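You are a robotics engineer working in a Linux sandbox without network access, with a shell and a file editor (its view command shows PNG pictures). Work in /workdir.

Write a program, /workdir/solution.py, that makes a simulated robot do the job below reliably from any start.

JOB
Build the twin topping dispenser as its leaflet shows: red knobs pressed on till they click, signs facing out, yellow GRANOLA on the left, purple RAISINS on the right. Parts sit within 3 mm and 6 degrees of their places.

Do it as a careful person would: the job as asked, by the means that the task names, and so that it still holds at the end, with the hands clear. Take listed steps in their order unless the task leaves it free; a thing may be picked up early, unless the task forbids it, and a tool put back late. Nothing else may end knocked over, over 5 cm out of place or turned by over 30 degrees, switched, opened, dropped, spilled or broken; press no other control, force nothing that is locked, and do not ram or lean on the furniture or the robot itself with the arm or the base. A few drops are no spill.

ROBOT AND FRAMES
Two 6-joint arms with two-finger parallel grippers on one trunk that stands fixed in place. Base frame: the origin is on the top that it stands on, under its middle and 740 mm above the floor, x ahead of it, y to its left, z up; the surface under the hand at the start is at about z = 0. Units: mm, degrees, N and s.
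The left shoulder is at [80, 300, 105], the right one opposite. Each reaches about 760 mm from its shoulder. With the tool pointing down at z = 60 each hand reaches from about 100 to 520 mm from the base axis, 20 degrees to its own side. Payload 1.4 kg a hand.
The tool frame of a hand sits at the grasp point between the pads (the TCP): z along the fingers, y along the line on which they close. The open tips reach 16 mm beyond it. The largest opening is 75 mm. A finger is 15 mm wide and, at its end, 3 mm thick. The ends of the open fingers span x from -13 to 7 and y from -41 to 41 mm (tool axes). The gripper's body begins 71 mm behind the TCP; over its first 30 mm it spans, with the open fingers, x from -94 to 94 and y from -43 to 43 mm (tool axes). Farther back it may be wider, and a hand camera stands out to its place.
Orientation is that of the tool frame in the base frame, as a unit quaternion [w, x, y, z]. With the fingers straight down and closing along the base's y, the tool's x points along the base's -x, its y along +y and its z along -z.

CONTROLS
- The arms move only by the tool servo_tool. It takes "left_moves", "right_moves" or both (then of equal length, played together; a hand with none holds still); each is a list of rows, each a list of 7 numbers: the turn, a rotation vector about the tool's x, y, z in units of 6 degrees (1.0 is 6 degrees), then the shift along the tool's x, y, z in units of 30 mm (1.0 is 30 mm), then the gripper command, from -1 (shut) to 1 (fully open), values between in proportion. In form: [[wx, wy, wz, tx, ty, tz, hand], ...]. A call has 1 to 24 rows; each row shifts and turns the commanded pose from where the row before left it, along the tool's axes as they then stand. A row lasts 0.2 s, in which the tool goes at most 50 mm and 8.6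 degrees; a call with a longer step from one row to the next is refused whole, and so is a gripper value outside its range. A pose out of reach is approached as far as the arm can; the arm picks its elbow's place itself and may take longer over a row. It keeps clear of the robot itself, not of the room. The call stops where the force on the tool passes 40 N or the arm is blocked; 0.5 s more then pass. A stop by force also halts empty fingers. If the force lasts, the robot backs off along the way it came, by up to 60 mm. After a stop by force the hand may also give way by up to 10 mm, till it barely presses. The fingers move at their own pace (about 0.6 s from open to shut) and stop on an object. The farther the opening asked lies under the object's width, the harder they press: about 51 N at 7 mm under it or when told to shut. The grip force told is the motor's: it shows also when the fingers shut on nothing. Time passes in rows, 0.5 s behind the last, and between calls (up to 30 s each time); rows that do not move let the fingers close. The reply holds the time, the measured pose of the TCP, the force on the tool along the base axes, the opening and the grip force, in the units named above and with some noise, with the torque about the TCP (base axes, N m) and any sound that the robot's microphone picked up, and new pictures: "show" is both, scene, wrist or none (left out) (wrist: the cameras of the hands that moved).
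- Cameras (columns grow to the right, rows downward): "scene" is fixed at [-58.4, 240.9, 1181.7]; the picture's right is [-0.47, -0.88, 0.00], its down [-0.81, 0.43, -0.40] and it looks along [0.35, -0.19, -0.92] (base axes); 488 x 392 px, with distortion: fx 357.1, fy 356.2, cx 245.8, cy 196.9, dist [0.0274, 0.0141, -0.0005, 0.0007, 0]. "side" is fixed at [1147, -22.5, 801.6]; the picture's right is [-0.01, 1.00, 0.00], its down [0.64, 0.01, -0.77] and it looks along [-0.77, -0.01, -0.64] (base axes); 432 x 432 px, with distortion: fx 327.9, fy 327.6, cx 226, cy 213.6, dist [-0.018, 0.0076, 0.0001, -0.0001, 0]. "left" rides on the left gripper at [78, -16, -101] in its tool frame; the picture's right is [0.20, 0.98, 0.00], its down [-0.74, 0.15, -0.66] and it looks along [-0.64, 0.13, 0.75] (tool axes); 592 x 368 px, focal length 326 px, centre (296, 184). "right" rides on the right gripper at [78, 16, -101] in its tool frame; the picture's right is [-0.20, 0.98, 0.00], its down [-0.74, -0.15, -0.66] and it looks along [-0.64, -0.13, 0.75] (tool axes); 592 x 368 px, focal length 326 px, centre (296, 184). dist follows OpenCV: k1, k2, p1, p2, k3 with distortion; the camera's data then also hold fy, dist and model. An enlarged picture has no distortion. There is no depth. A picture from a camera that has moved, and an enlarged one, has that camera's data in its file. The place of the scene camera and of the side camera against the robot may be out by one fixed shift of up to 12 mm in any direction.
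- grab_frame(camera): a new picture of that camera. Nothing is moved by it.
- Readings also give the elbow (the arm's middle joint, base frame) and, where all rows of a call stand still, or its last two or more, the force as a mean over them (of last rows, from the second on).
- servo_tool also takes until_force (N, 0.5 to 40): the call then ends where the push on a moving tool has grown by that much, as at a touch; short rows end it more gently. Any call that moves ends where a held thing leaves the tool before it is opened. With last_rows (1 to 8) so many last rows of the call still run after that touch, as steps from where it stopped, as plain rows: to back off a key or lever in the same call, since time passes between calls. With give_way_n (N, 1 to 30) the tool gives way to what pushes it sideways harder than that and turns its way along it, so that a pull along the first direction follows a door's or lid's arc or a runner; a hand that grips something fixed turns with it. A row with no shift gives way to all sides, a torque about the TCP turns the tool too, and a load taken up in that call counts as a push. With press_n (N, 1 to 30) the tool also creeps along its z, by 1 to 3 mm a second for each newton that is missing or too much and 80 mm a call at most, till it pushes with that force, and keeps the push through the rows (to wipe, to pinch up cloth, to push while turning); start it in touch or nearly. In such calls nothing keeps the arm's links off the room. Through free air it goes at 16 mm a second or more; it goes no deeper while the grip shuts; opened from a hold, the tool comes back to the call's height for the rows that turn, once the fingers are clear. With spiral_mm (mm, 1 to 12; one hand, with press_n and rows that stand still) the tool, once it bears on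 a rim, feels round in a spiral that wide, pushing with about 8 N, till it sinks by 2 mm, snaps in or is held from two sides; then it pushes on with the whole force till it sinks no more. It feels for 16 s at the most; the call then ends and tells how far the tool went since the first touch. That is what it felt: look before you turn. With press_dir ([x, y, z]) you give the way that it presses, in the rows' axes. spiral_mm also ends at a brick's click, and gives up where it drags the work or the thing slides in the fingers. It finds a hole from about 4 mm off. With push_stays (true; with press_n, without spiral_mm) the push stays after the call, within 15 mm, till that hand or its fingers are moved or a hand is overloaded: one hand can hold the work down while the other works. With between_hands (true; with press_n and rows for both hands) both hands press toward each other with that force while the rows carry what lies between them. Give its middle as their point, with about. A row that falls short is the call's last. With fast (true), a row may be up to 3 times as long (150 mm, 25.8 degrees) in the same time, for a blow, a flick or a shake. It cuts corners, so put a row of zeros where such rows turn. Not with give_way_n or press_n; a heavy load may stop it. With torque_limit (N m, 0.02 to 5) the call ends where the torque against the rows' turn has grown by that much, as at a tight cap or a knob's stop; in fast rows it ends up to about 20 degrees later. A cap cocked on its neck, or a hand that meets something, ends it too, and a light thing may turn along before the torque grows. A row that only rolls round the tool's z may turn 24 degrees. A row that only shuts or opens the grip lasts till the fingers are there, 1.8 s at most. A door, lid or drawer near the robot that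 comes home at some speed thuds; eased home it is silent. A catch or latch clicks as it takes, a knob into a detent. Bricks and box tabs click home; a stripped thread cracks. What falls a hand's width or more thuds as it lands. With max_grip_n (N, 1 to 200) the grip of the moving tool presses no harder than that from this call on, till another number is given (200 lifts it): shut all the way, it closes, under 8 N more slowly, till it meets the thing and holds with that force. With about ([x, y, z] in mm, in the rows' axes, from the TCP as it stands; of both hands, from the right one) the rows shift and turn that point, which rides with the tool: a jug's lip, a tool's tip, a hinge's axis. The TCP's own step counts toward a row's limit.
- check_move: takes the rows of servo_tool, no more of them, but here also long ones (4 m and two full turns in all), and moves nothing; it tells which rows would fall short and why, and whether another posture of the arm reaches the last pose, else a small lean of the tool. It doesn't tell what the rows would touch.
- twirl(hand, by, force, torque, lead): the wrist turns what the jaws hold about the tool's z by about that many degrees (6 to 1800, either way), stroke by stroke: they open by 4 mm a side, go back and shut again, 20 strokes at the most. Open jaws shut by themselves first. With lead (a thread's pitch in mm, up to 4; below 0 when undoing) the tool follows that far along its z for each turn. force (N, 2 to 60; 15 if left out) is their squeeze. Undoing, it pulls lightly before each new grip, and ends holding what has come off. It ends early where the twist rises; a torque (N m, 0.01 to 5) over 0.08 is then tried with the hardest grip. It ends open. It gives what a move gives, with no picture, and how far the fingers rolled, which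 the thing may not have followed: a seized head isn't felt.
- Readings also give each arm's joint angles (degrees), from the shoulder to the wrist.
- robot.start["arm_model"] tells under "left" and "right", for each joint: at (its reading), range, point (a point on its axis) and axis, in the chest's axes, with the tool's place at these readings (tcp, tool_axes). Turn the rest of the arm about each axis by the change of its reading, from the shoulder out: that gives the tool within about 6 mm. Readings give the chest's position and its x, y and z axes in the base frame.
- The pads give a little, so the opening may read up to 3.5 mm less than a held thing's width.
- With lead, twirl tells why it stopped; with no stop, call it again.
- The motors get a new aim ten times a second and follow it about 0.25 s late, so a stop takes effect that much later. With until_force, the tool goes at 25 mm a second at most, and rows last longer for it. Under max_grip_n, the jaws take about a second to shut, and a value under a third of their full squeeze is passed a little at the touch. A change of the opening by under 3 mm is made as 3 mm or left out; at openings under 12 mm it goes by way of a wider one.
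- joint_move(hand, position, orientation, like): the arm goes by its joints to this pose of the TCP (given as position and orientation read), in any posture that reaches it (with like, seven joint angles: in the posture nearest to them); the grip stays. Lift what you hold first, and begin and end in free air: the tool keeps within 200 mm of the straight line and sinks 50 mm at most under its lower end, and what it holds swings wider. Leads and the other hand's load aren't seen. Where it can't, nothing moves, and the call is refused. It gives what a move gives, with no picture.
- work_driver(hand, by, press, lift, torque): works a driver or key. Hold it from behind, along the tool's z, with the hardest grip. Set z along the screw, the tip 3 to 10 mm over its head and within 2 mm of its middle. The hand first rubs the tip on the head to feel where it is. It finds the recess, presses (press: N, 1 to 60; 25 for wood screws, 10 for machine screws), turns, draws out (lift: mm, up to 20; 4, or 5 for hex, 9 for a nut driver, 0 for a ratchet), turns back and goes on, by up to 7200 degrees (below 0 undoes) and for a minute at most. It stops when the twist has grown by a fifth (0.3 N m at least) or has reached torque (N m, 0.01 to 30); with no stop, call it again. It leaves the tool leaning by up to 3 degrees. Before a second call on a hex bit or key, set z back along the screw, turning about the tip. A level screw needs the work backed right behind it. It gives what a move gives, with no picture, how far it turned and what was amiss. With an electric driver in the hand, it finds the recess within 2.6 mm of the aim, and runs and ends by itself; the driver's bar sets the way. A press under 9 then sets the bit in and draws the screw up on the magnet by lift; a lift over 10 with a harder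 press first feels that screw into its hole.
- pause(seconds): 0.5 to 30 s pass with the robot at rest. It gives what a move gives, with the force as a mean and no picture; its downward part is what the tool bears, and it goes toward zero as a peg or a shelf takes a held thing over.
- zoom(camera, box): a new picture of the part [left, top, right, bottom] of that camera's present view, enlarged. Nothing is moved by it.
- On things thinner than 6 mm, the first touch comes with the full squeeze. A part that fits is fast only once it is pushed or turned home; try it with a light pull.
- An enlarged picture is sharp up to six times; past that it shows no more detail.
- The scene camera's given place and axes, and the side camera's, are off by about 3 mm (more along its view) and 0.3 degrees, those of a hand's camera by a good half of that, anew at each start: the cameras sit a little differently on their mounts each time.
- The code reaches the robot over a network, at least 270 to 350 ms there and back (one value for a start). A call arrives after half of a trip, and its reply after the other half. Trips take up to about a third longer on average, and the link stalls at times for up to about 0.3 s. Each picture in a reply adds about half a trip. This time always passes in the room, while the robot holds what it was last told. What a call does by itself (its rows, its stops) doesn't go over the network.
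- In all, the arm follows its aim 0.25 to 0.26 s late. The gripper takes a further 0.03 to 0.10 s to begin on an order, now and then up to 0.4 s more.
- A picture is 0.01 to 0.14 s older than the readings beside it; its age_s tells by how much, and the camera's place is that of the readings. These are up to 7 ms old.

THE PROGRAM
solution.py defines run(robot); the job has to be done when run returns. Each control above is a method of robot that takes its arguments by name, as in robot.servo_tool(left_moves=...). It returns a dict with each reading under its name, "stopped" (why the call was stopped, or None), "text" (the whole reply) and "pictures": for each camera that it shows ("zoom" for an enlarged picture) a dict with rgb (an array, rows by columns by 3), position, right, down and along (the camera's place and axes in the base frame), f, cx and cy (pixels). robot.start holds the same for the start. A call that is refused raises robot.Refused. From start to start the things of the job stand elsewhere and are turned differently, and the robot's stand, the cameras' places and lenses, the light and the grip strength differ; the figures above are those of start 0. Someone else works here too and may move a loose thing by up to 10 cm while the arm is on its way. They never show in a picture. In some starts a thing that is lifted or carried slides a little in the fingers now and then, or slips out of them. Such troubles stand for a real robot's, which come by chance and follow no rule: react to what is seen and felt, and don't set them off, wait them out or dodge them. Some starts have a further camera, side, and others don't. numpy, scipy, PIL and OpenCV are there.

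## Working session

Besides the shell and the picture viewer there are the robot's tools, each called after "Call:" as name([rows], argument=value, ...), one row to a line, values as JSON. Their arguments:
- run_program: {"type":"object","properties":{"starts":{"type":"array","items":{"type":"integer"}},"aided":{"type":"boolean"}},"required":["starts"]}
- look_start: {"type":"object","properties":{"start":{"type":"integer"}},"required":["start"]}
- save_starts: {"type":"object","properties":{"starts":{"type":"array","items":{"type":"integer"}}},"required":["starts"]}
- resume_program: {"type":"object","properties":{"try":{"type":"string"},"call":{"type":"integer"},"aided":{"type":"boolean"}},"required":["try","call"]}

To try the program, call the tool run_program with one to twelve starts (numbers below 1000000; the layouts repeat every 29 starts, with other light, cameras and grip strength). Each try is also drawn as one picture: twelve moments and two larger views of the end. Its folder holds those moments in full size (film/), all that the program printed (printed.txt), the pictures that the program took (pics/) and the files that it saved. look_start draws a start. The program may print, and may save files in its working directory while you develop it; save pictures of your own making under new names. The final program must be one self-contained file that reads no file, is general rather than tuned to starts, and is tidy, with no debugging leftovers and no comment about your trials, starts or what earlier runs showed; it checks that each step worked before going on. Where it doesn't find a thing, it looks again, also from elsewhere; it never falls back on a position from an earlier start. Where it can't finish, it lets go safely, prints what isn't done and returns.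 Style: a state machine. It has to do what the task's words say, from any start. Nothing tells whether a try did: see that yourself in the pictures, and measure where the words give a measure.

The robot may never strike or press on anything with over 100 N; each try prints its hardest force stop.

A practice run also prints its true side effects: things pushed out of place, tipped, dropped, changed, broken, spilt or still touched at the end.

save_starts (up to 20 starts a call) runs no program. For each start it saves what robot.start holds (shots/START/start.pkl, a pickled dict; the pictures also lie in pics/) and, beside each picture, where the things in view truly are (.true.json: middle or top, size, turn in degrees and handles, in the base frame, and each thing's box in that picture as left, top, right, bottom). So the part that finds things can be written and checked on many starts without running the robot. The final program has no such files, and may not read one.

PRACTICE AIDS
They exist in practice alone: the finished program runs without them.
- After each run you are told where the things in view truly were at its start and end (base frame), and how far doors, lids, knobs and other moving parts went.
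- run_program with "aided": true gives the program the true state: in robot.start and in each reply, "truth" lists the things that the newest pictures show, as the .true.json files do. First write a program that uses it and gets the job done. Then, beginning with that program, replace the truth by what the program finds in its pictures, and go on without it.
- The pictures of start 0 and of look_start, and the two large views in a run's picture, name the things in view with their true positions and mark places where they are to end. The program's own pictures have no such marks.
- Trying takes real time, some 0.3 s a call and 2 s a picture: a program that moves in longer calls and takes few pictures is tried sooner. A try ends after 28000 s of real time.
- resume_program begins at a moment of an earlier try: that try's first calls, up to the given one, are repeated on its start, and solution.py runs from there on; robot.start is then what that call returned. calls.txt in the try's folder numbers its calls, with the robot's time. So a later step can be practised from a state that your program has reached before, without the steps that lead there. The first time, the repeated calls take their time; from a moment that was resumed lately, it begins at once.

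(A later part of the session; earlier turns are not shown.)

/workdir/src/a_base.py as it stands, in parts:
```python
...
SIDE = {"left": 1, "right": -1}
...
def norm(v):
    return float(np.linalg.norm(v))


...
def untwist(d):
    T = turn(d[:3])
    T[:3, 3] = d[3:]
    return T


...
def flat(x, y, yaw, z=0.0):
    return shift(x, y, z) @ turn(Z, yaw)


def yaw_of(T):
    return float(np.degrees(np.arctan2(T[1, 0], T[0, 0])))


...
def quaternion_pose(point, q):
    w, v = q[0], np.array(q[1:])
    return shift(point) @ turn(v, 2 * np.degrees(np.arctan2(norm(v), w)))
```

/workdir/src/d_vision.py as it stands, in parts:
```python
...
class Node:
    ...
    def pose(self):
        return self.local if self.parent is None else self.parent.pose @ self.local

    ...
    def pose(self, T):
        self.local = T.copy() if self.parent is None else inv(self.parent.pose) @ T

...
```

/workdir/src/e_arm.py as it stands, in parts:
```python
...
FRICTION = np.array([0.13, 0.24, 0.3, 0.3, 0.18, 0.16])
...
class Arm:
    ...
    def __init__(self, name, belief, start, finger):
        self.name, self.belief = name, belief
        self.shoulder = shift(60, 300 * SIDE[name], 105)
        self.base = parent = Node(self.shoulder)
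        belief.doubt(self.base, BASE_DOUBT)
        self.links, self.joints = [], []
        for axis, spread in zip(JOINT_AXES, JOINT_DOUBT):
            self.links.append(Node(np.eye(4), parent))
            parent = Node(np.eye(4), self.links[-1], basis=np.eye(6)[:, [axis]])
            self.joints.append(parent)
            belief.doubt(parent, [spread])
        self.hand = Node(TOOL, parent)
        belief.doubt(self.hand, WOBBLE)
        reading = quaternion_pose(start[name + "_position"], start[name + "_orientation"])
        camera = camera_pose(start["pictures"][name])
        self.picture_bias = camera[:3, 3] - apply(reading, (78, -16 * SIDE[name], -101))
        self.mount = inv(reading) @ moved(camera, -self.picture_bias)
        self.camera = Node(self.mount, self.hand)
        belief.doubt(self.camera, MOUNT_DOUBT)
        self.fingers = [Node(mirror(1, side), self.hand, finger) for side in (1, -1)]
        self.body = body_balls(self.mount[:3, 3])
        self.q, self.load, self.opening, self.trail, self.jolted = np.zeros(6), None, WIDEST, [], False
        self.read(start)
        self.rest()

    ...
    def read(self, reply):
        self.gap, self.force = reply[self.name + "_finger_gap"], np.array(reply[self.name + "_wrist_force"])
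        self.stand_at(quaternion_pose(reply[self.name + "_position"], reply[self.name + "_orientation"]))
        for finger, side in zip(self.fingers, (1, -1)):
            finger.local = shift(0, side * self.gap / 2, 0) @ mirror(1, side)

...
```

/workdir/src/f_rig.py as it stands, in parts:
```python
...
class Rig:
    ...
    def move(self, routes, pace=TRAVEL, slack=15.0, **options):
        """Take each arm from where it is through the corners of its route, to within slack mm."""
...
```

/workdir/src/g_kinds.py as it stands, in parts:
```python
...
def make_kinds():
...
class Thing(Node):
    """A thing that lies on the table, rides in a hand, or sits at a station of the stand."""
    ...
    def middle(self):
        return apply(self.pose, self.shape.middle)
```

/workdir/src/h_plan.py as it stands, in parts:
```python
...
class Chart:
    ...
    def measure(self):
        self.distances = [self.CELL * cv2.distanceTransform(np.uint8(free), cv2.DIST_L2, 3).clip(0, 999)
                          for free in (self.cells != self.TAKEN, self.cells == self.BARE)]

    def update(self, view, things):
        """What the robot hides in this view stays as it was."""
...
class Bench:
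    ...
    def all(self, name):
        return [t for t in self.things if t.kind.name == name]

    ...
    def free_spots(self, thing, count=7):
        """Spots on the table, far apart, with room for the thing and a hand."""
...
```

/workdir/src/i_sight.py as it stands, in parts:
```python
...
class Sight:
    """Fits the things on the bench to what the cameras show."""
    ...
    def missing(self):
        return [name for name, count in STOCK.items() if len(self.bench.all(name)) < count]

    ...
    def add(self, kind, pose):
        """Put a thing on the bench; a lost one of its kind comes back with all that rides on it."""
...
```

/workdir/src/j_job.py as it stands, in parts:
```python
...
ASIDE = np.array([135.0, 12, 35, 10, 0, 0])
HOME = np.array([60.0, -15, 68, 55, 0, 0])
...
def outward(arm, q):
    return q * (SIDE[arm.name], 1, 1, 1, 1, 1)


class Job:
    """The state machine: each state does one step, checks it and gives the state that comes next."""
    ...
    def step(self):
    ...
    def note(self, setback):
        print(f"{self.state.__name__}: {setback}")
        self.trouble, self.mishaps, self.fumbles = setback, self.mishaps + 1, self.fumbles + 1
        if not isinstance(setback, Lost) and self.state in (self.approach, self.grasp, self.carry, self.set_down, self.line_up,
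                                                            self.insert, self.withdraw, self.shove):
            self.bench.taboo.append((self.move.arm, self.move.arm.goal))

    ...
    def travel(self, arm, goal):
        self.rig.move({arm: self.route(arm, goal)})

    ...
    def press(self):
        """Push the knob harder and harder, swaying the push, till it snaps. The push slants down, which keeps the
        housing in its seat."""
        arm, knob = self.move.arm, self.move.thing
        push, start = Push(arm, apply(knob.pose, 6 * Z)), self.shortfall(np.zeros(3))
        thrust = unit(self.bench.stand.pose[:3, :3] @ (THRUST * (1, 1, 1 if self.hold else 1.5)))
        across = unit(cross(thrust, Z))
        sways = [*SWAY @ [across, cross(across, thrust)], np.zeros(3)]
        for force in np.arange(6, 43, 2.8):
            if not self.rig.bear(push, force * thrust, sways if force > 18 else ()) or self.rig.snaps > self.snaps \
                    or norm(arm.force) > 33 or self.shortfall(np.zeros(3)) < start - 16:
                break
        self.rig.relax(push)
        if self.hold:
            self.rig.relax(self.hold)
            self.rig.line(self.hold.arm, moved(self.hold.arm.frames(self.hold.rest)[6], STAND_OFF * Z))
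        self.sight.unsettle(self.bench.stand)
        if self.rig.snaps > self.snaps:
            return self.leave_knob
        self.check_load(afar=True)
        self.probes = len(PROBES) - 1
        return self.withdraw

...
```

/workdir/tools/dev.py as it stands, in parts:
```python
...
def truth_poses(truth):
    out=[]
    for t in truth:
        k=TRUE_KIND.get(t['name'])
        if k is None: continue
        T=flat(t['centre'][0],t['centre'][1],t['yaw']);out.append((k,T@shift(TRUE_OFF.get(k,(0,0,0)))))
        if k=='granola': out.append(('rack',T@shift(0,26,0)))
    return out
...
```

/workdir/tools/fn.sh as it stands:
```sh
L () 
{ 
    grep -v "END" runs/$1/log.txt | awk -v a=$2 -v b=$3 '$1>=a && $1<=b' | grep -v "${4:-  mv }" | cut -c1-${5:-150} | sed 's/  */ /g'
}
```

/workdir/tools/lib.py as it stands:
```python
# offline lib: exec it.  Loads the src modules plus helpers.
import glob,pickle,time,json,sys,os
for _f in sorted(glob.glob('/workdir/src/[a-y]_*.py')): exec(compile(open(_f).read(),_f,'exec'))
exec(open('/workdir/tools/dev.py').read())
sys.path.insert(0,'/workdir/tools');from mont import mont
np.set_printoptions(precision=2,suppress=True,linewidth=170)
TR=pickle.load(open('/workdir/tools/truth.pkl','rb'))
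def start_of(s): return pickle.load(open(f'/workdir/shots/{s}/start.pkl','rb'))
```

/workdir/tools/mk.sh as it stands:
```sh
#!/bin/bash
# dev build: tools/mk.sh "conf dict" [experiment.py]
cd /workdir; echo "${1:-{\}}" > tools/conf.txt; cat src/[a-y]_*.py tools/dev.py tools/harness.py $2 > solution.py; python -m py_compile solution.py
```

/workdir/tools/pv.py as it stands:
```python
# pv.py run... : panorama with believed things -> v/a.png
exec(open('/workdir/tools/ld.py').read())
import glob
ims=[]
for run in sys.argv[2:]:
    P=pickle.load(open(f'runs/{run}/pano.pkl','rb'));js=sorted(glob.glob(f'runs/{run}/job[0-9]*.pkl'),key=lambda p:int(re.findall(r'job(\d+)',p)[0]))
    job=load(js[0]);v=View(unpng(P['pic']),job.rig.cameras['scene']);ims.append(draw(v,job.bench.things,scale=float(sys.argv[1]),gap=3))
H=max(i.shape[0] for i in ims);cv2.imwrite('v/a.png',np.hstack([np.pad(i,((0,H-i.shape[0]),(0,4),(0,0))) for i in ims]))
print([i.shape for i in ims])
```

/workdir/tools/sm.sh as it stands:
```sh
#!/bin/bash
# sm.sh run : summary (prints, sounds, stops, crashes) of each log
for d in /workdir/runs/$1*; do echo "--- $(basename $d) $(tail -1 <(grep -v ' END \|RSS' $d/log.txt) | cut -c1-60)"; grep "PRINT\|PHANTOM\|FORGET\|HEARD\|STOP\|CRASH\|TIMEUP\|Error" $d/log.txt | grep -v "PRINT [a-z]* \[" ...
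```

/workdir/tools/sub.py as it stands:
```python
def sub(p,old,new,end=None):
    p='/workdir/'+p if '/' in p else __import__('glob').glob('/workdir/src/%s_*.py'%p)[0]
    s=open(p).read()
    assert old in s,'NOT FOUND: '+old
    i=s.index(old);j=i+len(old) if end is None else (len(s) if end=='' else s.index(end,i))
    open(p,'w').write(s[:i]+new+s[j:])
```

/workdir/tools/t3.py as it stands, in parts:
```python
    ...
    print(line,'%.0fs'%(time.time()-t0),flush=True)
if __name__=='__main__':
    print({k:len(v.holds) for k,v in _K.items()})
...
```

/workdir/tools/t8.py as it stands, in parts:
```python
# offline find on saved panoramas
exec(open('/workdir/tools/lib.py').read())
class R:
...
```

```bash
cd /workdir; cat > tools/fake.py <<'EOF'
# fake.py "layouts" [skip kinds...] : run the state machine on an ideal robot with perfect sight
exec(open('/workdir/tools/lib.py').read())
import traceback
from scipy.spatial.transform import Rotation as Rot
_K=make_kinds();make_kinds=lambda:_K
VERB=os.environ.get('V')
class Fake:
    class Refused(Exception): pass
    def __init__(s,n):
        s.start=start_of(n);s.t=0;s.T={h:quaternion_pose(s.start[h+'_position'],s.start[h+'_orientation']) for h in SIDE};s.gap={h:75. for h in SIDE}
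    def reply(s,text=''):
        r=dict(text=text,stopped=None)
        for h in SIDE:
            x,y,z,w=Rot.from_matrix(s.T[h][:3,:3]).as_quat();r.update({h+'_position':s.T[h][:3,3].copy(),h+'_orientation':[w,x,y,z],h+'_finger_gap':s.gap[h],h+'_wrist_force':[0,0,0]})
        return r
    def check_move(s,**k):
        for rows in k.values(): assert len(rows)<=24 and np.isfinite(rows).all()
        return s.reply()
    def servo_tool(s,**k):
        for h in SIDE:
            rows=k.get(h+'_moves')
            if rows:
                assert len(rows)<=24 and np.isfinite(rows).all()
                for r in rows:
                    assert norm(r[:3])*6<=8.6 and norm(r[3:6])*30<=50 and abs(r[6])<=1
                    s.T[h]=s.T[h]@untwist(np.r_[np.multiply(r[:3],6),np.multiply(r[3:6],30)])
                a=s.job.rig.arms[h];s.gap[h]=(rows[-1][6]+1)*37.5
                if s.gap[h]==0 and (a.load or s.job.state.__name__=='grasp'): s.gap[h]=max(s.job.move.width-1,2.)
                n=len(rows)
        s.t+=n*.2+.9
        return s.reply('heard: snap' if s.job.state.__name__=='press' else '')
class F:
    def evidence(s,t): return 99
Sight.look=lambda s,*a,**k:F()
Sight.lettering=lambda s,v,t:(-1,20)
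def survey(job):
    b=job.bench
    for arm in job.arms:
        goal=outward(arm,ASIDE if arm.load is None else HOME)
        if norm(arm.goal-goal)>1: job.travel(arm,goal)
    if not b.things:
        for k,T in truth_poses(TR[job.n]): job.sight.add(b.kinds[k],T)
        y=(b.all('cover')[0].pose[1,3]+b.all('cover')[1].pose[1,3])/2;job.sight.add(b.kinds['leaflet'],flat(558,y,-90))
        ys=[t.middle[1] for t in b.things];c=b.chart;g=np.moveaxis(np.indices(c.SIZE),0,-1)*c.CELL+c.LOW
        c.cells=np.uint8(np.where((g[...,0]<760)&(g[...,0]>-60)&(g[...,1]>min(ys)-110)&(g[...,1]<max(ys)+110),1,2));c.measure()
        while 'knob' in job.sight.missing():
            t=Thing(b.kinds['knob'],np.eye(4));sp=min(b.free_spots(t),key=lambda p:norm(p-(200,min(ys)+150)));job.sight.add(t.kind,flat(*sp,0))
        for t in b.things: t.proven=True
        for arm in job.arms: job.travel(arm,outward(arm,HOME))
    for t in b.lost[:]: job.sight.add(t.kind,flat(*t.pose[:2,3],yaw_of(t.pose))@t.kind.rests[0]);t.proven=True
    if job.carrier: return job.carry if job.fumbles<3 else job.lay_aside
    return job.choose
Job.survey=survey
_print=print;out=[]
def print(*a):
    t=' '.join(map(str,a))
    if not re.match(r'\w+ \d: \[|lettering',t): out.append('<'+t+'>')
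_note=Job.note
def note(s,e):
    if not isinstance(e,Setback): _print(traceback.format_exc()[-700:]);raise SystemExit
    _note(s,e)
Job.note=note
def simulate(n):
    r=Fake(n);job=r.job=Job(r);job.n=n;job.sight.views=[None];t0=time.process_time();out.clear()
    while job.state:
        name=job.state.__name__;m=job.move
        if VERB: _print(name,m and (m.thing.kind.name,m.arm.name,job.station,round(m.cost,1)))
        if name in('release','leave_knob','set_down','shove'): out.append(dict(release='',leave_knob='' if job.hold else 'U',set_down='R',shove='P')[name]+m.thing.kind.name[:3]+m.arm.name[0].upper()+'%.0f'%m.cost)
        if name=='give_up': pickle.dump(([(t.kind.name,t.pose,t.station) for t in job.bench.things]),open('/tmp/fake%d.pkl'%n,'wb'))
        job.step()
    _print(n,'t%d cpu%d'%(r.t,time.process_time()-t0),' '.join(k for k,_ in itertools.groupby(out))[:900],flush=True)
if __name__=='__main__':
    STEPS=tuple(s for s in STEPS if s[0] not in sys.argv[2:])
    for n in eval(sys.argv[1]): simulate(n)
EOF
timeout 500 python tools/fake.py "[0]"
```

```text
0 t1077 cpu39 panL0 panR0 chuR1 chuL1 houL0 houR0 wheR1 wheL1 <line_up: the knob doesn't come into line> knoL1 <line_up: the knob doesn't come into line> knoR1 RhopL7 hopL1 hopR2 raiR2 graL4 covL0 covR0
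```

```bash
cd /workdir; python - <<'EOF'
exec(open('/workdir/tools/sub.py').read())
sub('tools/fake.py',"VERB=os","FRICTION=FRICTION*.01\nfor _k in _K.values(): _k.weight=0\nVERB=os")
EOF
tools/mk.sh "dict(skip=('pan','wheel','knob'),tmax=1100)"; (nohup nice -n 15 python tools/fake.py "range(1,29)" > /tmp/fake_all.txt 2>&1 &)
```

```text
(no output)
```

Call:
run_program(starts=[0,6,7,9,12,20], aided=true)

```text
start 0: the program ran to its end; ended at 1101 s after 731 calls; force stops 0; side effects: td case1 on the floor; picture: runs/030_start0/film.png
truly, at the start (base frame, mm): dispenser stand middle [334.0, 2.0, 54.0], turned -93.0 degrees; catch pan middle [353.0, 309.0, 11.0], turned -80.0 degrees; black chute middle [279.0, 196.0, 19.0], turned -69.0 degrees; wheel housing middle [104.0, 75.0, 20.0], turned 23.0 degrees; paddle wheel middle [492.0, 72.0, 21.0], turned -90.0 degrees; clear hopper middle [575.0, 398.0, 53.0], turned -156.0 degrees; granola sign middle [458.0, -7.0, 22.0], turned -102.0 degrees; hopper cover middle [485.0, 195.0, 16.0], turned -90.0 degrees; catch pan middle [406.0, -384.0, 11.0], turned -153.0 degrees; black chute middle [239.0, -218.0, 19.0], turned 164.0 degrees; wheel housing middle [323.0, -189.0, 20.0], turned 87.0 degrees; paddle wheel middle [480.0, -104.0, 21.0], turned -87.0 degrees; clear hopper middle [620.0, -384.0, 53.0], turned 120.0 degrees; raisins sign middle [509.0, -19.0, 22.0], turned -102.0 degrees; hopper cover middle [485.0, -215.0, 16.0], turned -90.0 degrees; red knob middle [138.0, 177.0, 15.0], turned 55.0 degrees
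truly, at the end (base frame, mm): dispenser stand middle [334.0, 2.0, 54.0], turned -93.0 degrees; catch pan middle [353.0, 309.0, 11.0], turned -80.0 degrees; black chute middle [338.0, 67.0, 76.0], turned -73.0 degrees; wheel housing middle [338.0, 67.0, 115.0], turned 87.0 degrees; paddle wheel middle [492.0, 72.0, 21.0], turned -90.0 degrees; clear hopper middle [321.0, -65.0, 160.0], turned -93.0 degrees; granola sign middle [287.0, 71.0, 213.0], turned -93.0 degrees; hopper cover middle [485.0, 195.0, 16.0], turned -90.0 degrees; catch pan middle [406.0, -384.0, 11.0], turned -153.0 degrees; black chute middle [331.0, -64.0, 76.0], turned 133.0 degrees; wheel housing middle [-75.0, 55.0, -720.0], turned 84.0 degrees; paddle wheel middle [480.0, -104.0, 21.0], turned -87.0 degrees; clear hopper middle [333.0, 68.0, 180.0], turned -93.0 degrees; raisins sign middle [167.0, -22.0, 2.0], turned 112.0 degrees; hopper cover middle [485.0, -215.0, 16.0], turned -90.0 degrees; red knob middle [138.0, 177.0, 15.0], turned 55.0 degrees
TIMEUP
placed 7 cpu 90 calls 731

start 6: the program ran to its end; ended at 1101 s after 600 calls; force stops 0; side effects: td hopper1 is still touched; picture: runs/030_start6/film.png
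truly, at the start (base frame, mm): dispenser stand middle [327.0, -163.0, 54.0], turned -80.0 degrees; catch pan middle [363.0, 225.0, 11.0], turned 91.0 degrees; black chute middle [265.0, 91.0, 19.0], turned 5.0 degrees; wheel housing middle [170.0, 207.0, 20.0], turned 67.0 degrees; paddle wheel middle [379.0, 71.0, 21.0], turned -127.0 degrees; clear hopper middle [525.0, 263.0, 53.0], turned 82.0 degrees; granola sign middle [467.0, -124.0, 22.0], turned -91.0 degrees; hopper cover middle [492.0, 92.0, 16.0], turned -88.0 degrees; catch pan middle [289.0, -399.0, 11.0], turned 22.0 degrees; black chute middle [179.0, -140.0, 19.0], turned -93.0 degrees; wheel housing middle [106.0, -436.0, 20.0], turned 34.0 degrees; paddle wheel middle [493.0, -215.0, 21.0], turned -94.0 degrees; clear hopper middle [522.0, -556.0, 53.0], turned -101.0 degrees; raisins sign middle [519.0, -124.0, 22.0], turned -91.0 degrees; hopper cover middle [481.0, -420.0, 16.0], turned -157.0 degrees; red knob middle [142.0, -54.0, 15.0], turned -71.0 degrees
truly, at the end (base frame, mm): dispenser stand middle [327.0, -163.0, 54.0], turned -80.0 degrees; catch pan middle [363.0, 225.0, 11.0], turned 91.0 degrees; black chute middle [337.0, -228.0, 76.0], turned -45.0 degrees; wheel housing middle [315.0, -98.0, 115.0], turned 100.0 degrees; paddle wheel middle [379.0, 71.0, 21.0], turned -127.0 degrees; clear hopper middle [525.0, 263.0, 53.0], turned 82.0 degrees; granola sign middle [467.0, -124.0, 22.0], turned -91.0 degrees; hopper cover middle [492.0, 92.0, 16.0], turned -88.0 degrees; catch pan middle [289.0, -399.0, 11.0], turned 22.0 degrees; black chute middle [316.0, -97.0, 76.0], turned -97.0 degrees; wheel housing middle [339.0, -228.0, 115.0], turned 100.0 degrees; paddle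 wheel middle [493.0, -215.0, 21.0], turned -94.0 degrees; clear hopper middle [188.0, -636.0, 410.0], turned -150.0 degrees; raisins sign middle [519.0, -124.0, 22.0], turned -91.0 degrees; hopper cover middle [481.0, -420.0, 16.0], turned -157.0 degrees; red knob middle [142.0, -54.0, 15.0], turned -71.0 degrees
TIMEUP
placed 4 cpu 98 calls 600

start 7: the program ran to its end; ended at 1102 s after 764 calls; force stops 0; side effects: td hopper1 is still touched; td card1 is still touched; picture: runs/030_start7/film.png
truly, at the start (base frame, mm): dispenser stand middle [267.0, -58.0, 54.0], turned -83.0 degrees; catch pan middle [256.0, 312.0, 11.0], turned -17.0 degrees; black chute middle [144.0, 128.0, 19.0], turned 179.0 degrees; wheel housing middle [33.0, 122.0, 20.0], turned 98.0 degrees; paddle wheel middle [450.0, 14.0, 21.0], turned -109.0 degrees; clear hopper middle [517.0, 269.0, 53.0], turned -74.0 degrees; granola sign middle [403.0, -77.0, 22.0], turned -95.0 degrees; hopper cover middle [334.0, 157.0, 16.0], turned -90.0 degrees; catch pan middle [358.0, -515.0, 11.0], turned -90.0 degrees; black chute middle [2.0, -167.0, 19.0], turned 93.0 degrees; wheel housing middle [203.0, -276.0, 20.0], turned 152.0 degrees; paddle wheel middle [447.0, -166.0, 21.0], turned -91.0 degrees; clear hopper middle [550.0, -401.0, 53.0], turned -112.0 degrees; raisins sign middle [455.0, -82.0, 22.0], turned -95.0 degrees; hopper cover middle [448.0, -260.0, 16.0], turned -90.0 degrees; red knob middle [66.0, -74.0, 15.0], turned 25.0 degrees
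truly, at the end (base frame, mm): dispenser stand middle [268.0, -59.0, 54.0], turned -84.0 degrees; catch pan middle [256.0, 312.0, 11.0], turned -17.0 degrees; black chute middle [275.0, -124.0, 76.0], turned 111.0 degrees; wheel housing middle [261.0, 6.0, 115.0], turned -84.0 degrees; paddle wheel middle [450.0, 14.0, 21.0], turned -109.0 degrees; clear hopper middle [506.0, 384.0, 53.0], turned 145.0 degrees; granola sign middle [489.0, 386.0, 2.0], turned -146.0 degrees; hopper cover middle [408.0, 106.0, 16.0], turned -97.0 degrees; catch pan middle [358.0, -515.0, 11.0], turned -90.0 degrees; black chute middle [260.0, 6.0, 76.0], turned -172.0 degrees; wheel housing middle [275.0, -125.0, 115.0], turned 96.0 degrees; paddle wheel middle [447.0, -166.0, 21.0], turned -91.0 degrees; clear hopper middle [200.0, 620.0, 363.0], turned 61.0 degrees; raisins sign middle [233.0, 589.0, 399.0], turned 62.0 degrees; hopper cover middle [448.0, -260.0, 16.0], turned -90.0 degrees; red knob middle [66.0, -74.0, 15.0], turned 25.0 degrees
TIMEUP
placed 7 cpu 95 calls 764

start 9: the program ran to its end; ended at 1113 s after 695 calls; force stops 0; side effects: td card1 is still touched; picture: runs/030_start9/film.png
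truly, at the start (base frame, mm): dispenser stand middle [306.0, -353.0, 54.0], turned 87.0 degrees; catch pan middle [308.0, 55.0, 11.0], turned -82.0 degrees; black chute middle [228.0, -145.0, 19.0], turned 49.0 degrees; wheel housing middle [82.0, -109.0, 20.0], turned -75.0 degrees; paddle wheel middle [452.0, -210.0, 21.0], turned -84.0 degrees; clear hopper middle [594.0, 32.0, 53.0], turned -83.0 degrees; granola sign middle [426.0, -292.0, 22.0], turned -93.0 degrees; hopper cover middle [463.0, -107.0, 16.0], turned 0.0 degrees; catch pan middle [216.0, -752.0, 11.0], turned 170.0 degrees; black chute middle [116.0, -592.0, 19.0], turned 178.0 degrees; wheel housing middle [158.0, -370.0, 20.0], turned -105.0 degrees; paddle wheel middle [456.0, -456.0, 21.0], turned -72.0 degrees; clear hopper middle [607.0, -664.0, 53.0], turned -126.0 degrees; raisins sign middle [478.0, -295.0, 22.0], turned -93.0 degrees; hopper cover middle [399.0, -581.0, 16.0], turned -112.0 degrees; red knob middle [255.0, -41.0, 15.0], turned -81.0 degrees
truly, at the end (base frame, mm): dispenser stand middle [306.0, -353.0, 54.0], turned 87.0 degrees; catch pan middle [308.0, 55.0, 11.0], turned -82.0 degrees; black chute middle [303.0, -418.0, 76.0], turned 14.0 degrees; wheel housing middle [311.0, -288.0, 115.0], turned -93.0 degrees; paddle wheel middle [452.0, -210.0, 21.0], turned -84.0 degrees; clear hopper middle [426.0, -430.0, 54.0], turned 93.0 degrees; granola sign middle [386.0, -273.0, 12.0], turned 118.0 degrees; hopper cover middle [463.0, -107.0, 16.0], turned 0.0 degrees; catch pan middle [216.0, -752.0, 11.0], turned 170.0 degrees; black chute middle [309.0, -287.0, 76.0], turned -112.0 degrees; wheel housing middle [302.0, -418.0, 115.0], turned 87.0 degrees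; paddle wheel middle [505.0, -465.0, 21.0], turned -65.0 degrees; clear hopper middle [315.0, -288.0, 180.0], turned 87.0 degrees; raisins sign middle [246.0, -589.0, 414.0], turned 33.0 degrees; hopper cover middle [399.0, -581.0, 16.0], turned -112.0 degrees; red knob middle [255.0, -41.0, 15.0], turned -81.0 degrees
TIMEUP
placed 6 cpu 94 calls 695

start 12: the program ran to its end; ended at 1122 s after 940 calls; force stops 0; side effects: none; picture: runs/030_start12/film.png
truly, at the start (base frame, mm): dispenser stand middle [223.0, 82.0, 54.0], turned -18.0 degrees; catch pan middle [332.0, 398.0, 11.0], turned -98.0 degrees; black chute middle [109.0, 449.0, 19.0], turned -70.0 degrees; wheel housing middle [199.0, 339.0, 20.0], turned 105.0 degrees; paddle wheel middle [371.0, 287.0, 21.0], turned -64.0 degrees; clear hopper middle [635.0, 430.0, 53.0], turned 79.0 degrees; granola sign middle [410.0, 77.0, 22.0], turned -85.0 degrees; hopper cover middle [485.0, 295.0, 16.0], turned -90.0 degrees; catch pan middle [401.0, -325.0, 11.0], turned -54.0 degrees; black chute middle [216.0, -260.0, 19.0], turned 170.0 degrees; wheel housing middle [313.0, -100.0, 20.0], turned 152.0 degrees; paddle wheel middle [439.0, -8.0, 21.0], turned -83.0 degrees; clear hopper middle [616.0, -281.0, 53.0], turned -31.0 degrees; raisins sign middle [461.0, 82.0, 22.0], turned -85.0 degrees; hopper cover middle [473.0, -159.0, 16.0], turned 1.0 degrees; red knob middle [145.0, 251.0, 15.0], turned -47.0 degrees
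truly, at the end (base frame, mm): dispenser stand middle [223.0, 82.0, 54.0], turned -18.0 degrees; catch pan middle [332.0, 398.0, 11.0], turned -98.0 degrees; black chute middle [287.0, 62.0, 76.0], turned 170.0 degrees; wheel housing middle [160.0, 102.0, 115.0], turned -17.0 degrees; paddle wheel middle [371.0, 287.0, 21.0], turned -64.0 degrees; clear hopper middle [159.0, 97.0, 180.0], turned -17.0 degrees; granola sign middle [145.0, 53.0, 213.0], turned -16.0 degrees; hopper cover middle [286.0, 62.0, 241.0], turned -107.0 degrees; catch pan middle [401.0, -325.0, 11.0], turned -54.0 degrees; black chute middle [160.0, 101.0, 76.0], turned -102.0 degrees; wheel housing middle [286.0, 62.0, 115.0], turned 163.0 degrees; paddle wheel middle [439.0, -8.0, 21.0], turned -83.0 degrees; clear hopper middle [285.0, 59.0, 180.0], turned -17.0 degrees; raisins sign middle [271.0, 15.0, 213.0], turned -17.0 degrees; hopper cover middle [160.0, 102.0, 241.0], turned 73.0 degrees; red knob middle [145.0, 251.0, 15.0], turned -47.0 degrees
TIMEUP
placed 9 cpu 83 calls 940

start 20: the program ran to its end; ended at 1076 s after 807 calls; force stops 0; side effects: td card0 is still touched; picture: runs/030_start20/film.png
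truly, at the start (base frame, mm): dispenser stand middle [332.0, 129.0, 54.0], turned -88.0 degrees; catch pan middle [378.0, 473.0, 11.0], turned 18.0 degrees; black chute middle [155.0, 180.0, 19.0], turned 149.0 degrees; wheel housing middle [322.0, 341.0, 20.0], turned 84.0 degrees; paddle wheel middle [494.0, 190.0, 21.0], turned -108.0 degrees; clear hopper middle [603.0, 451.0, 53.0], turned 67.0 degrees; granola sign middle [461.0, 92.0, 22.0], turned -93.0 degrees; hopper cover middle [482.0, 304.0, 16.0], turned -87.0 degrees; catch pan middle [227.0, -282.0, 11.0], turned 178.0 degrees; black chute middle [331.0, -152.0, 19.0], turned 95.0 degrees; wheel housing middle [173.0, 75.0, 20.0], turned -118.0 degrees; paddle wheel middle [417.0, -43.0, 21.0], turned -92.0 degrees; clear hopper middle [512.0, -351.0, 53.0], turned -152.0 degrees; raisins sign middle [513.0, 89.0, 22.0], turned -93.0 degrees; hopper cover middle [433.0, -140.0, 16.0], turned -84.0 degrees; red knob middle [220.0, 411.0, 15.0], turned -127.0 degrees
truly, at the end (base frame, mm): dispenser stand middle [332.0, 129.0, 54.0], turned -88.0 degrees; catch pan middle [378.0, 473.0, 11.0], turned 18.0 degrees; black chute middle [334.0, 63.0, 76.0], turned 152.0 degrees; wheel housing middle [330.0, 195.0, 115.0], turned 91.0 degrees; paddle wheel middle [494.0, 190.0, 21.0], turned -108.0 degrees; clear hopper middle [330.0, 90.0, 181.0], turned -89.0 degrees; granola sign middle [271.0, 197.0, 233.0], turned -90.0 degrees; hopper cover middle [482.0, 304.0, 16.0], turned -87.0 degrees; catch pan middle [227.0, -282.0, 11.0], turned 178.0 degrees; black chute middle [329.0, 194.0, 76.0], turned 157.0 degrees; wheel housing middle [334.0, 62.0, 115.0], turned -88.0 degrees; paddle wheel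 middle [417.0, -43.0, 21.0], turned -92.0 degrees; clear hopper middle [327.0, 196.0, 180.0], turned -90.0 degrees; raisins sign middle [284.0, 97.0, 213.0], turned -89.0 degrees; hopper cover middle [433.0, -140.0, 16.0], turned -84.0 degrees; red knob middle [220.0, 411.0, 15.0], turned -127.0 degrees
TIMEUP
placed 7 cpu 89 calls 807
```

```bash
cd /workdir; tools/sm.sh 030 60; cat /tmp/fake_all.txt | cut -c1-420
```

```text
--- 030_start0 1100.4 c731 TIMEUP
 182 chute 0: [ 0.1 0.2 0. -0.1 -0.1 -0.2]| 234 chute 1: [ 0. -0. 0. 0.2 0.4 0.1]| 280 housing 0: [ 0.2 -1.7 -0.2 1.5 -0.1 0.8]| 326 housing 1: [-0. -0. 0. -0.6 -0.7 0. ]| 341 approach: the right arm is held back| 361 FORGET leaflet [653.7 -49.0 129.3]| 374 thud, thud| 425 line_up: the rack isn't where it was| 425 FORGET rack [469.2 -19.6 6.6]| 478 hopper 0: [ 0. -0. -0.1 0.4 0.3 0.2]| 593 hopper 1: [-0.9 -0.9 1.4 0.4 -1.8 -0.8]| 599 lettering granola 1.0 1.9866552734375205| 602 lettering raisins 1.0 23.484057617187545| 674 granola 0: [ 0.5 0.1 0.6 -1.1 1. 3.5]| 712 granola 0: [ 0.5 0.1 0.1 -2.3 0.8 3.5]| 752 granola 0: [-0.7 -0.3 -0.4 -3.6 -2.8 1.2]| 812 granola 0: [0.2 0.2 0.3 0.4 1.6 3.5]| 875 granola 0: [ 0.5 -0.5 0.5 -2.5 -3. 1.1]| 934 granola 0: [ 0.1 -0.5 0.3 -0.8 0.3 2.3]|1051 inspect: the raisins isn't where it was|1051 FORGET raisins [261.4 -66.2 225.5]|1094 lettering raisins -1.0 61.172410888671834|1094 choose: no hand can bring the raisins to its place|1100 TIMEUP|
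--- 030_start12 1121.4 c940 TIMEUP
 157 chute 0: [ 0.2 0.1 -0. 0.3 -0.4 -0.1]| 205 chute 1: [ 0.1 0.1 0. 1. 0.6 -0.4]| 254 housing 1: [ 0.1 -0.1 0. -0.6 0.4 -0.2]| 304 housing 0: [ 0. 0. 0.7 0.6 0.1 -0.2]| 359 hopper 1: [ 0.1 -0.1 0. -0.2 0.7 0.2]| 416 hopper 0: [-0. 0. -0. -0.3 -1.4 0.1]| 423 lettering granola -1.0 18.13893554687496| 426 lettering raisins -1.0 37.18788330078121| 654 withdraw: the raisins doesn't go in| 783 raisins 1: [-2.6 0.2 0.7 0.1 -0.2 2.4]| 888 granola 0: [ 0.5 -0.1 0.4 0.2 -0.1 2.5]| 940 cover 0: [-0. 0.1 0. 0. 0.7 -0.5]| 984 cover 1: [ 0. 0.2 0.6 -0.8 -0.5 -0. ]| 989 granola 0: [ 0.2 -0. 0.3 0.2 0.3 3.1]| 989 choose: no hand can bring the granola to its place|1009 choose: no hand can bring the granola to its place|1009 choose: no hand can bring the granola to its place|1009 choose: no hand can bring the granola to its place|1009 choose: no hand can bring the granola to its place|1009 choose: no hand can bring the granola to its place|1009 choose: no hand can bring the granola to its place|1009 choose: no hand can bring the granola to its place|1009 choose: no hand can bring the granola to its place|1009 choose: no hand can bring the granola to its place|1009 choose: no hand can bring the granola to its place|1009 choose: no hand can bring the granola to its place|1009 choose: no hand can bring the granola to its place|1009 choose: no hand can bring the granola to its place|1009 choose: no hand can bring the granola to its place|1009 choose: no hand can bring the granola to its place|1009 choose: no hand can bring the granola to its place|1009 not done: granola and the steps that follow|1121 TIMEUP|
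--- 030_start20 1075.6 c807 TIMEUP
 158 chute 0: [-0.1 -0. -0. 0.3 -0.2 -0.1]| 220 chute 1: [ 0.1 -0. -0. 0.8 -0.6 0.1]| 263 housing 0: [-0.1 0. -0. -0.5 0.2 -0.2]| 318 housing 1: [-0.2 -0.2 -0. -0.6 -0.1 -0.5]| 369 hopper 1: [-0.1 -0. 0.2 -0.5 -0.7 0.2]| 419 approach: the cover isn't where it was| 419 FORGET cover [ 435.2 -137.0 15.4]| 486 carry: the cover isn't where it was| 486 FORGET cover [ 435.4 -136.8 15.5]| 538 hopper 0: [-0.1 -0.1 0.1 -0. 0.5 0.1]| 546 lettering granola -1.0 4.221343994140625| 550 lettering raisins 1.0 31.199786376953057| 608 raisins 1: [-3.9 0.3 0.7 -1.6 -2. 3.2]| 669 raisins 1: [-0.2 -0.3 -1. 0.9 -0.4 0. ]| 851 line_up: the granola doesn't come into line|1075 withdraw: the granola doesn't go in|1075 TIMEUP|
--- 030_start6 1100.8 c600 TIMEUP
 43 ADD housing [466.4 355.9 20.0] 0.80 PHANTOM?| 190 chute 1: [-0.2 0.1 0. -1.1 -0.8 -0.3]| 244 chute 0: [-0.1 -0. -0. -0.9 1.1 -0.1]| 289 line_up: the stand isn't where it was| 289 FORGET stand [ 322.1 -170.4 53.9]| 296 FORGET housing [455.0 380.3 20.0]| 296 ADD housing [439.4 435.5 29.0] 0.85 PHANTOM?| 347 housing 0: [-0.1 0.1 0.1 -0.2 0.1 0.1]| 353 confirm: the housing isn't where it was| 353 FORGET housing [441.0 436.3 29.0]| 521 carry: the cover isn't where it was| 521 FORGET cover [ 475.3 -425.8 15.5]| 581 housing 1: [-0.1 -0. 0.1 -0.1 0.2 -0.1]| 616 line_up: the stand isn't where it was| 616 FORGET stand [ 321.8 -170.1 53.9]| 663 line_up: the cover isn't where it was| 663 FORGET cover [ 475.6 -425.7 15.5]| 706 line_up: the cover isn't where it was| 706 FORGET cover [ 474.9 -425.6 15.5]| 739 FORGET hopper [ 520.1 -561.6 56.9]| 797 approach: the cover isn't where it was| 797 FORGET cover [ 475.4 -425.7 15.5]| 873 line_up: the cover isn't where it was| 873 FORGET cover [ 475.1 -425.8 15.5]| 916 line_up: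 the cover isn't where it was| 916 FORGET cover [ 474.9 -425.7 15.5]| 959 line_up: the cover isn't where it was| 959 FORGET cover [ 474.9 -425.7 15.5]| 991 FORGET hopper [ 317.8 -559.5 56.2]|1070 line_up: the cover isn't where it was|1070 FORGET cover [ 475.0 -425.8 15.5]|1100 TIMEUP|
--- 030_start7 1101.7 c764 TIMEUP
 207 chute 1: [-0.1 0.1 -0. -0.3 0. -0.3]| 256 approach: the move stopped: out of reach| 347 chute 0: [-0.1 -0.1 0. -0.1 -0.3 -0.3]| 397 housing 1: [-0.2 -0. -0. -0.6 -0.1 -0.2]| 450 housing 0: [-0.1 0. 0.1 0.6 0.5 -0.1]| 496 hopper 1: [-0.1 0.1 0.2 -0.1 -0.3 0. ]| 545 inspect: the rack isn't where it was| 545 FORGET rack [434.0 -83.3 6.6]| 568 FORGET leaflet [629.0 -35.4 129.1]| 598 lettering granola 1.0 19.58503784179686| 602 lettering raisins 1.0 32.46444824218747| 698 granola 0: [ 0.1 -0. -0.6 -0.6 0.3 3.2]| 758 raisins 1: [0.4 0.8 0.8 1. 0.4 3.3]| 819 inspect: the rack isn't where it was| 819 FORGET rack [433.9 -83.0 6.6]| 872 grasp: the left arm doesn't reach| 882 thud| 883 survey: the left arm is held back| 886 FORGET leaflet [630.6 -35.3 129.0]| 903 carry: the left arm is held back| 912 FORGET cover [337.5 152.2 15.5]| 925 lay_aside: the left arm is held back| 946 lay_aside: the left arm is held back| 956 survey: the left arm is held back| 970 lay_aside: the left arm is held back| 978 FORGET leaflet [634.1 -32.2 129.0]| 991 lay_aside: the left arm is held back| 999 FORGET leaflet [673.6 -46.5 129.0]|1010 lay_aside: the left arm is held back|1019 FORGET cover [393.8 188.0 15.5]|1030 lay_aside: the left arm is held back|1038 FORGET cover [408.9 127.0 15.5]|1048 lay_aside: the left arm is held back|1067 lay_aside: the left arm is held back|1071 back_off: the left arm is held back|1074 back_off: the left arm is held back|1093 lay_aside: the left arm is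 held back|1101 survey: the left arm is held back|1101 TIMEUP|
--- 030_start9 1113.2 c695 TIMEUP
 138 approach: the chute isn't where it was| 138 FORGET chute [ 106.9 -610.9 19.0]| 219 chute 1: [ 0. -0.2 -0. -0.4 1.1 -0.3]| 269 chute 0: [ 0.1 -0.1 -0. 0.3 -0.2 -0.3]| 318 housing 1: [ 0.1 -0. 0. 0.9 -0.8 -0.1]| 374 housing 0: [-0.1 0.3 -0.2 0.5 0.3 -0.2]| 484 hopper 0: [ 0.2 -0. 0.2 0.6 0.2 0. ]| 522 carry: the rack isn't where it was| 522 FORGET rack [ 434.7 -300.5 6.6]| 679 hopper 1: [ 0.2 -0. 0. 0.7 0.8 0.2]| 689 lettering granola -1.0 21.6769445800781| 695 lettering raisins 1.0 30.192535400390625| 826 line_up: the granola doesn't come into line| 841 survey: the right arm is held back| 846 FORGET wheel [ 436.6 -463.4 20.4]| 846 FORGET rack [ 434.5 -299.0 6.6]| 889 thud, thud| 896 granola 0: [-2.8 0.1 1.3 -0.7 -2. 4.9]| 922 approach: the right arm is held back|1080 line_up: the raisins doesn't come into line|1096 survey: the right arm is held back|1113 TIMEUP|
1 t452 cpu24 panL4 RpanR7 panR1 chuR1 chuR2 houR0 wheR1 wheR2 UknoR1 UknoL1 hopR3 <choose: no hand can bring the hopper to its place> <not done: hopper and the steps that follow>
2 t863 cpu58 RpanL5 panR0 RpanR12 panR5 PpanR0 chuR1 chuR2 houR0 wheR1 wheR2 knoR1 RknoR5 knoR1 hopL2 RhopR5 hopR0 RraiR15 raiR3 RgraR15 graR3 covR0
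3 t1322 cpu105 panL1 RpanL13 panR5 chuR1 chuR2 houL0 wheL1 knoL1 RknoR5 <brace: the left arm finds no free way> RknoR9 <brace: the left arm finds no free way> RknoR13 <brace: the left arm finds no free way> RknoR17 knoL1 hopL2 RhopR5 hopL0 RraiL15 raiL3 RgraR16 graL3 covL0 covR0
4 t1234 cpu110 panR1 RpanR12 panR5 PpanR0 chuR1 chuR5 houR0 houR2 wheR1 RwheR5 wheR1 <brace: the right arm finds no free way> <not done: knob, knob and the steps that follow>
5 t764 cpu32 RpanL5 panR0 panR2 chuR1 chuR2 houR0 houL0 wheL1 wheR1 knoR1 knoR2 hopL1 RhopR5 hopR1 graL3 raiL2 covL0 covR0
6 t850 cpu49 panR5 RknoR0 PpanR0 RpanL5 panL1 chuR1 chuL1 houR0 houR2 wheL1 wheR2 knoR1 UknoL2 hopR0 RhopL5 hopR1 graL2 RraiR14 raiR2 covR0
7 t698 cpu18 panL1 panR0 chuR2 chuL1 houR0 houL0 wheR1 knoR1 hopR1 hopL1 graL2 raiL2 covR0 covL0
8 t772 cpu37 panL0 panL1 chuR2 houR0 wheR1 wheL1 knoR1 knoL1 RhopR6 hopR1 RhopL8 hopR1 raiL3 graL5 covL0
9 t977 cpu101 RpanR7 panR1 RpanR8 panR2 chuR1 houR0 houR1 wheR3 RwheR6 wheR1 RknoR5 knoR1 RknoR5 knoR1 RhopL7 hopR0 RhopR11 RhopR9 hopR0 RraiR15 raiR3 RgraR16 graR3 covR0
10 t883 cpu53 panL4 RpanR7 panL2 chuR1 chuR2 houR0 houL2 wheR1 wheL1 knoL2 RknoR5 knoR1 RhopL5 hopR0 RhopR7 hopR2 raiL3 graR2 covL0 covR0
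11 t753 cpu22 panL2 panR6 PpanR0 chuR1 chuL1 houR0 houL0 wheR1 wheL1 knoR1 knoR5 hopL2 RhopR6 hopR1 raiL2 graR2 covL0 covR0
12 t802 cpu45 RpanR4 panR0 RpanL6 panR0 chuR2 chuL1 houR0 houL1 wheR1 knoR1 RknoL5 knoR1 hopR0 hopL3 raiL3 RgraL17 graL4 covR0 covL0
13 t763 cpu31 panR1 RpanL5 panL1 chuL2 chuR2 houL0 wheL1 wheR1 knoR1 hopL2 RhopR6 hopL1 raiL3 graL4 covL0 covR0
14 t875 cpu85 RpanR6 panL1 RpanL6 panL1 chuL1 houL0 wheL1 RwheR5 wheL1 RknoR5 knoL1 RknoL5 knoR1 hopL0 hopR2 RgraL16 graL3 RraiL15 raiL3 covL0
15 t739 cpu19 panL0 RpanR8 panR1 chuL1 chuR2 houL0 wheL1 knoL1 knoL3 hopR1 hopL2 raiR3 RgraR14 graL2 covL0 covR0
16 t879 cpu50 RpanR5 panR0 RpanL9 panL1 chuL2 RchuL6 chuR1 houL0 houR0 wheR1 knoR1 knoR2 RhopR5 hopL0 RhopL7 hopR0 raiR4 RgraR14 graR2 covL0 covR0
17 t928 cpu86 RpanR7 panR1 RpanL8 panL2 chuR1 chuR2 houR0 houL1 wheL1 wheR1 RknoR5 knoL1 RknoR5 knoR1 RhopR5 hopR0 RhopL7 hopL0 RgraR16 graR4 RraiL21 raiL3 covL0 covR0
18 t786 cpu36 panL1 RpanR6 panR0 chuL1 chuR1 houL0 houL1 wheR1 wheL1 knoR1 hopL3 RhopR6 hopR1 graL3 RraiR15 raiR3 covR0 covL0
19 t1191 cpu123 panR5 PpanR2 panR5 PpanR0 chuR1 houR1 wheR1 <brace: the right arm finds no free way> <not done: knob, knob and the steps that follow>
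20 t766 cpu30 panL0 chuL1 chuR2 houL0 wheR1 wheL2 knoL1 knoR1 hopL2 RhopR5 hopL0 raiR3 RgraR15 graL2 covL0 covR0
21 t782 cpu30 panL1 panR3 chuL1 chuR2 houL0 houR0 wheR1 wheL1 knoL1 knoR1 hopR1 RhopL6 hopL1 raiR3 RgraL15 graL3 covL0 covR0
22 t912 cpu67 panL1 panR1 chuL1 chuR1 houR0 houL0 wheL1 wheR1 RknoR5 knoL1 RknoR5 knoR1 hopL0 RhopR7 hopR1 RraiL16 raiL3 RgraL16 graL4 covL0 covR0
23 t711 cpu28 panL2 RpanR6 panR0 chuR1 chuL2 houR0 houL0 wheL1 knoR1 knoL1 hopL1 RhopR7 hopR1 raiL3 graR3 covL0 covR0
24 t802 cpu30 panL0 panL1 chuR1 chuL1 houR0 houL0 wheL1 wheR2 knoL1 hopR0 RhopL6 hopL1 RgraR15 graL3 RraiR16 raiR3 covR0 covL0
25 t698 cpu18 panR1 panL2 chuR2 chuL3 houL0 wheL1 wheR1 knoL1 knoR1 hopR1 hopL1 raiR3 RgraL15 graL3 covR0 covL0
26 t719 cpu28 panL2 panR9 PpanR0 chuL1 houR0 houL0 wheL1 wheR1 knoR1 knoL1 hopL2 RhopR6 hopR1 raiL2 graL3 covL0 covR0
27 t778 cpu42 RpanL5 panR0 RpanR5 panR1 chuL1 chuR1 houR0 wheR1 knoR1 knoL1 hopL1 RhopR5 hopR1 graL3 RraiR15 raiR3 covL0 covR0
28 t772 cpu35 panL3 RpanR7 panR1 chuR1 chuR2 houL0 houR0 wheL1 wheR1 knoR1 knoL1 RhopR6 hopR1 RhopL8 hopR1 raiL2 graL3 covL0 covR0
```

```bash
cd /workdir; . tools/fn.sh; L 030_start6 270 290 "  mv " 190; L 030_start6 505 522; L 030_start6 600 665;  L 030_start20 405 420
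```

```text
 270.8 c140 look24 ri 0.1s d [ 0.0 -0.0 -0.1 -0.0 0.1 0.0] *170/0.72 
 270.8 c140 == grasp housing right st 0 cost 1.3 w 58 [ 0.0 0.0 32.0] [0.0 0.0 0.0] cpu 25
 280.4 c146 == carry housing right st 0 cost 1.3 w 58 [ 0.0 0.0 32.0] [0.0 0.0 0.0] cpu 25
 280.4 c147 look25 ri 0.1s d [-0.0 0.2 0.0 0.2 -0.0 0.3] *165/0.70 
 284.1 c150 look26 ri 0.1s d [ 0.1 -0.2 -0.0 0.1 0.1 0.2] *165/0.71 
 287.9 c151 == line_up housing right st 0 cost 0.4 w 58 [ 0.0 0.0 32.0] [0.0 0.0 0.0] cpu 25
 289.0 c154 look27 ri+si 0.3s d [-0.0 -0.1 0.0 -0.2 0.0 0.1] *301/0.39 sta 513/0.13 whe 44/0.19 gra 26/0.03 rac 88/0.14 chu 97/0.32
 289.0 c154 PRINT line_up: the stand isn't where it was
 289.0 c154 == recover housing right st 0 cost 0.4 w 58 [ 0.0 0.0 32.0] [0.0 0.0 0.0] cpu 25
 289.0 c154 FORGET stand [ 322.1 -170.4 53.9]
 289.0 c154 == survey cpu 25
 521.4 c278 CHANGE [ 2.9 0.1 0.2 -0.0 2.6 -3.4]
 521.4 c278 look47 ri 0.1s d [-0.1 -0.1 0.1 0.0 0.1 -0.0] *192/0.33 
 521.4 c280 look48 ri+le+si 0.2s d [ 0.7 0.2 0.1 -0.2 1.0 0.0] *452/0.35 cov 70/0.03 hop 214/0.07
 521.4 c280 PRINT carry: the cover isn't where it was
 521.4 c280 == recover housing right st 1 cost 0.0 w 58 [ 0.0 0.0 32.0] [0.0 0.0 0.0] cpu 44
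 521.4 c280 FORGET cover [ 475.3 -425.8 15.5]
 521.4 c280 == survey cpu 44
 600.7 c329 == carry hopper right st 1 cost 0.7 w 2 [ 0.0 0.0 34.0] [0.0 0.0 0.0] cpu 51
 600.7 c330 look57 ri 0.1s d [ 0.0 0.1 0.2 -0.3 0.9 -0.0] *906/0.38 
 606.3 c334 look58 ri 0.1s d [-0.1 0.0 -0.0 -0.0 -0.1 -0.1] *904/0.37 
 609.7 c335 == line_up hopper right st 1 cost 0.4 w 2 [ 0.0 0.0 34.0] [0.0 0.0 0.0] cpu 51
 610.8 c339 look59 ri+le+si 0.4s d [ 0.0 -0.0 0.1 0.0 0.1 -0.0] *2287/0.26 hou 114/0.15 cov 133/0.20
 610.8 c339 miss [ 0.0 0.0 34.0] 0.83 [ 0.3 -0.1 -0.4 0.7 -1.3 3.0]
 610.8 c339 == line_up hopper right st 1 cost 0.4 w 2 [ 0.0 0.0 34.0] [0.0 0.0 0.0] cpu 52
 616.0 c344 look60 ri+le+si 0.4s d [ 0.1 0.0 0.0 -0.1 0.1 0.0] *2467/0.25 sta 93/0.12 hou 205/0.22 cov 140/0.19
 616.0 c344 PRINT line_up: the stand isn't where it was
 616.0 c344 == recover hopper right st 1 cost 0.4 w 2 [ 0.0 0.0 34.0] [0.0 0.0 0.0] cpu 52
 616.0 c344 FORGET stand [ 321.8 -170.1 53.9]
 620.9 c346 == survey cpu 52
 635.1 c358 ADD stand [ 322.3 -170.1 54.0] 1.20 
 635.1 c358 == carry hopper right st 1 cost 0.4 w 2 [ 0.0 0.0 34.0] [0.0 0.0 0.0] cpu 54
 635.1 c359 look61 ri 0.1s d [-0.2 -0.0 -0.1 0.1 -0.3 -0.0] *905/0.45 
 657.1 c364 CHANGE [ 2.9 1.3 1.5 -2.3 7.3 -3.3]
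 657.1 c364 look62 ri 0.1s d [ 0.2 -0.1 0.1 0.3 0.4 0.1] *912/0.20 
 657.1 c366 look63 ri+le+si 0.4s d [-0.5 -0.1 0.0 0.2 -0.8 0.1] *3135/0.29 
 662.1 c367 == line_up hopper right st 1 cost 0.4 w 2 [ 0.0 0.0 34.0] [0.0 0.0 0.0] cpu 55
 663.4 c371 look64 ri+le+si 0.4s d [-0.8 -0.0 0.1 0.1 -1.3 -0.1] *2999/0.22 lea 75/0.26 hop 28/0.33 hou 131/0.16 cov 150/0.16
 663.4 c371 PRINT line_up: the cover isn't where it was
 663.4 c371 == recover hopper right st 1 cost 0.4 w 2 [ 0.0 0.0 34.0] [0.0 0.0 0.0] cpu 56
 663.4 c371 FORGET cover [ 475.6 -425.7 15.5]
 663.4 c371 == survey cpu 56
 405.1 c255 look47 ri 0.3s d [-0.0 -0.0 0.1 -0.3 -1.5 -0.0] *833/0.34 sta 336/0.52 cov 92/0.26 hop 118/0.35
 405.1 c255 == choose cpu 34
 405.1 c257 TEXT left hand would fall short: row 13, 14, 15, 16, 17, 18, 19, 20, 21, 22, 23, 24 (row 13: the arm would meet the other arm; short by 23
 405.1 c257 == approach hopper left st 0 cost 0.9 w 2 [ 0.0 0.0 34.0] [0.0 0.0 0.0] cpu 34
 415.5 c260 look48 le 0.1s d [-0.0 -0.0 -0.0 0.0 -0.1 -0.0] *12/0.32 
 415.5 c262 look49 le+sc+si 0.4s d [ 0.0 -0.0 -0.1 1.2 -0.6 0.0] *2336/0.41 sta 229/0.35
 419.9 c264 look50 le 0.2s d [-0.0 -0.0 0.1 -0.0 0.1 0.0] *677/0.31 cov 90/0.16
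 419.9 c264 PRINT approach: the cover isn't where it was
 419.9 c264 == recover hopper left st 0 cost 0.9 w 2 [ 0.0 0.0 34.0] [0.0 0.0 0.0] cpu 35
 419.9 c264 FORGET cover [ 435.2 -137.0 15.4]
 419.9 c264 == survey cpu 35
```

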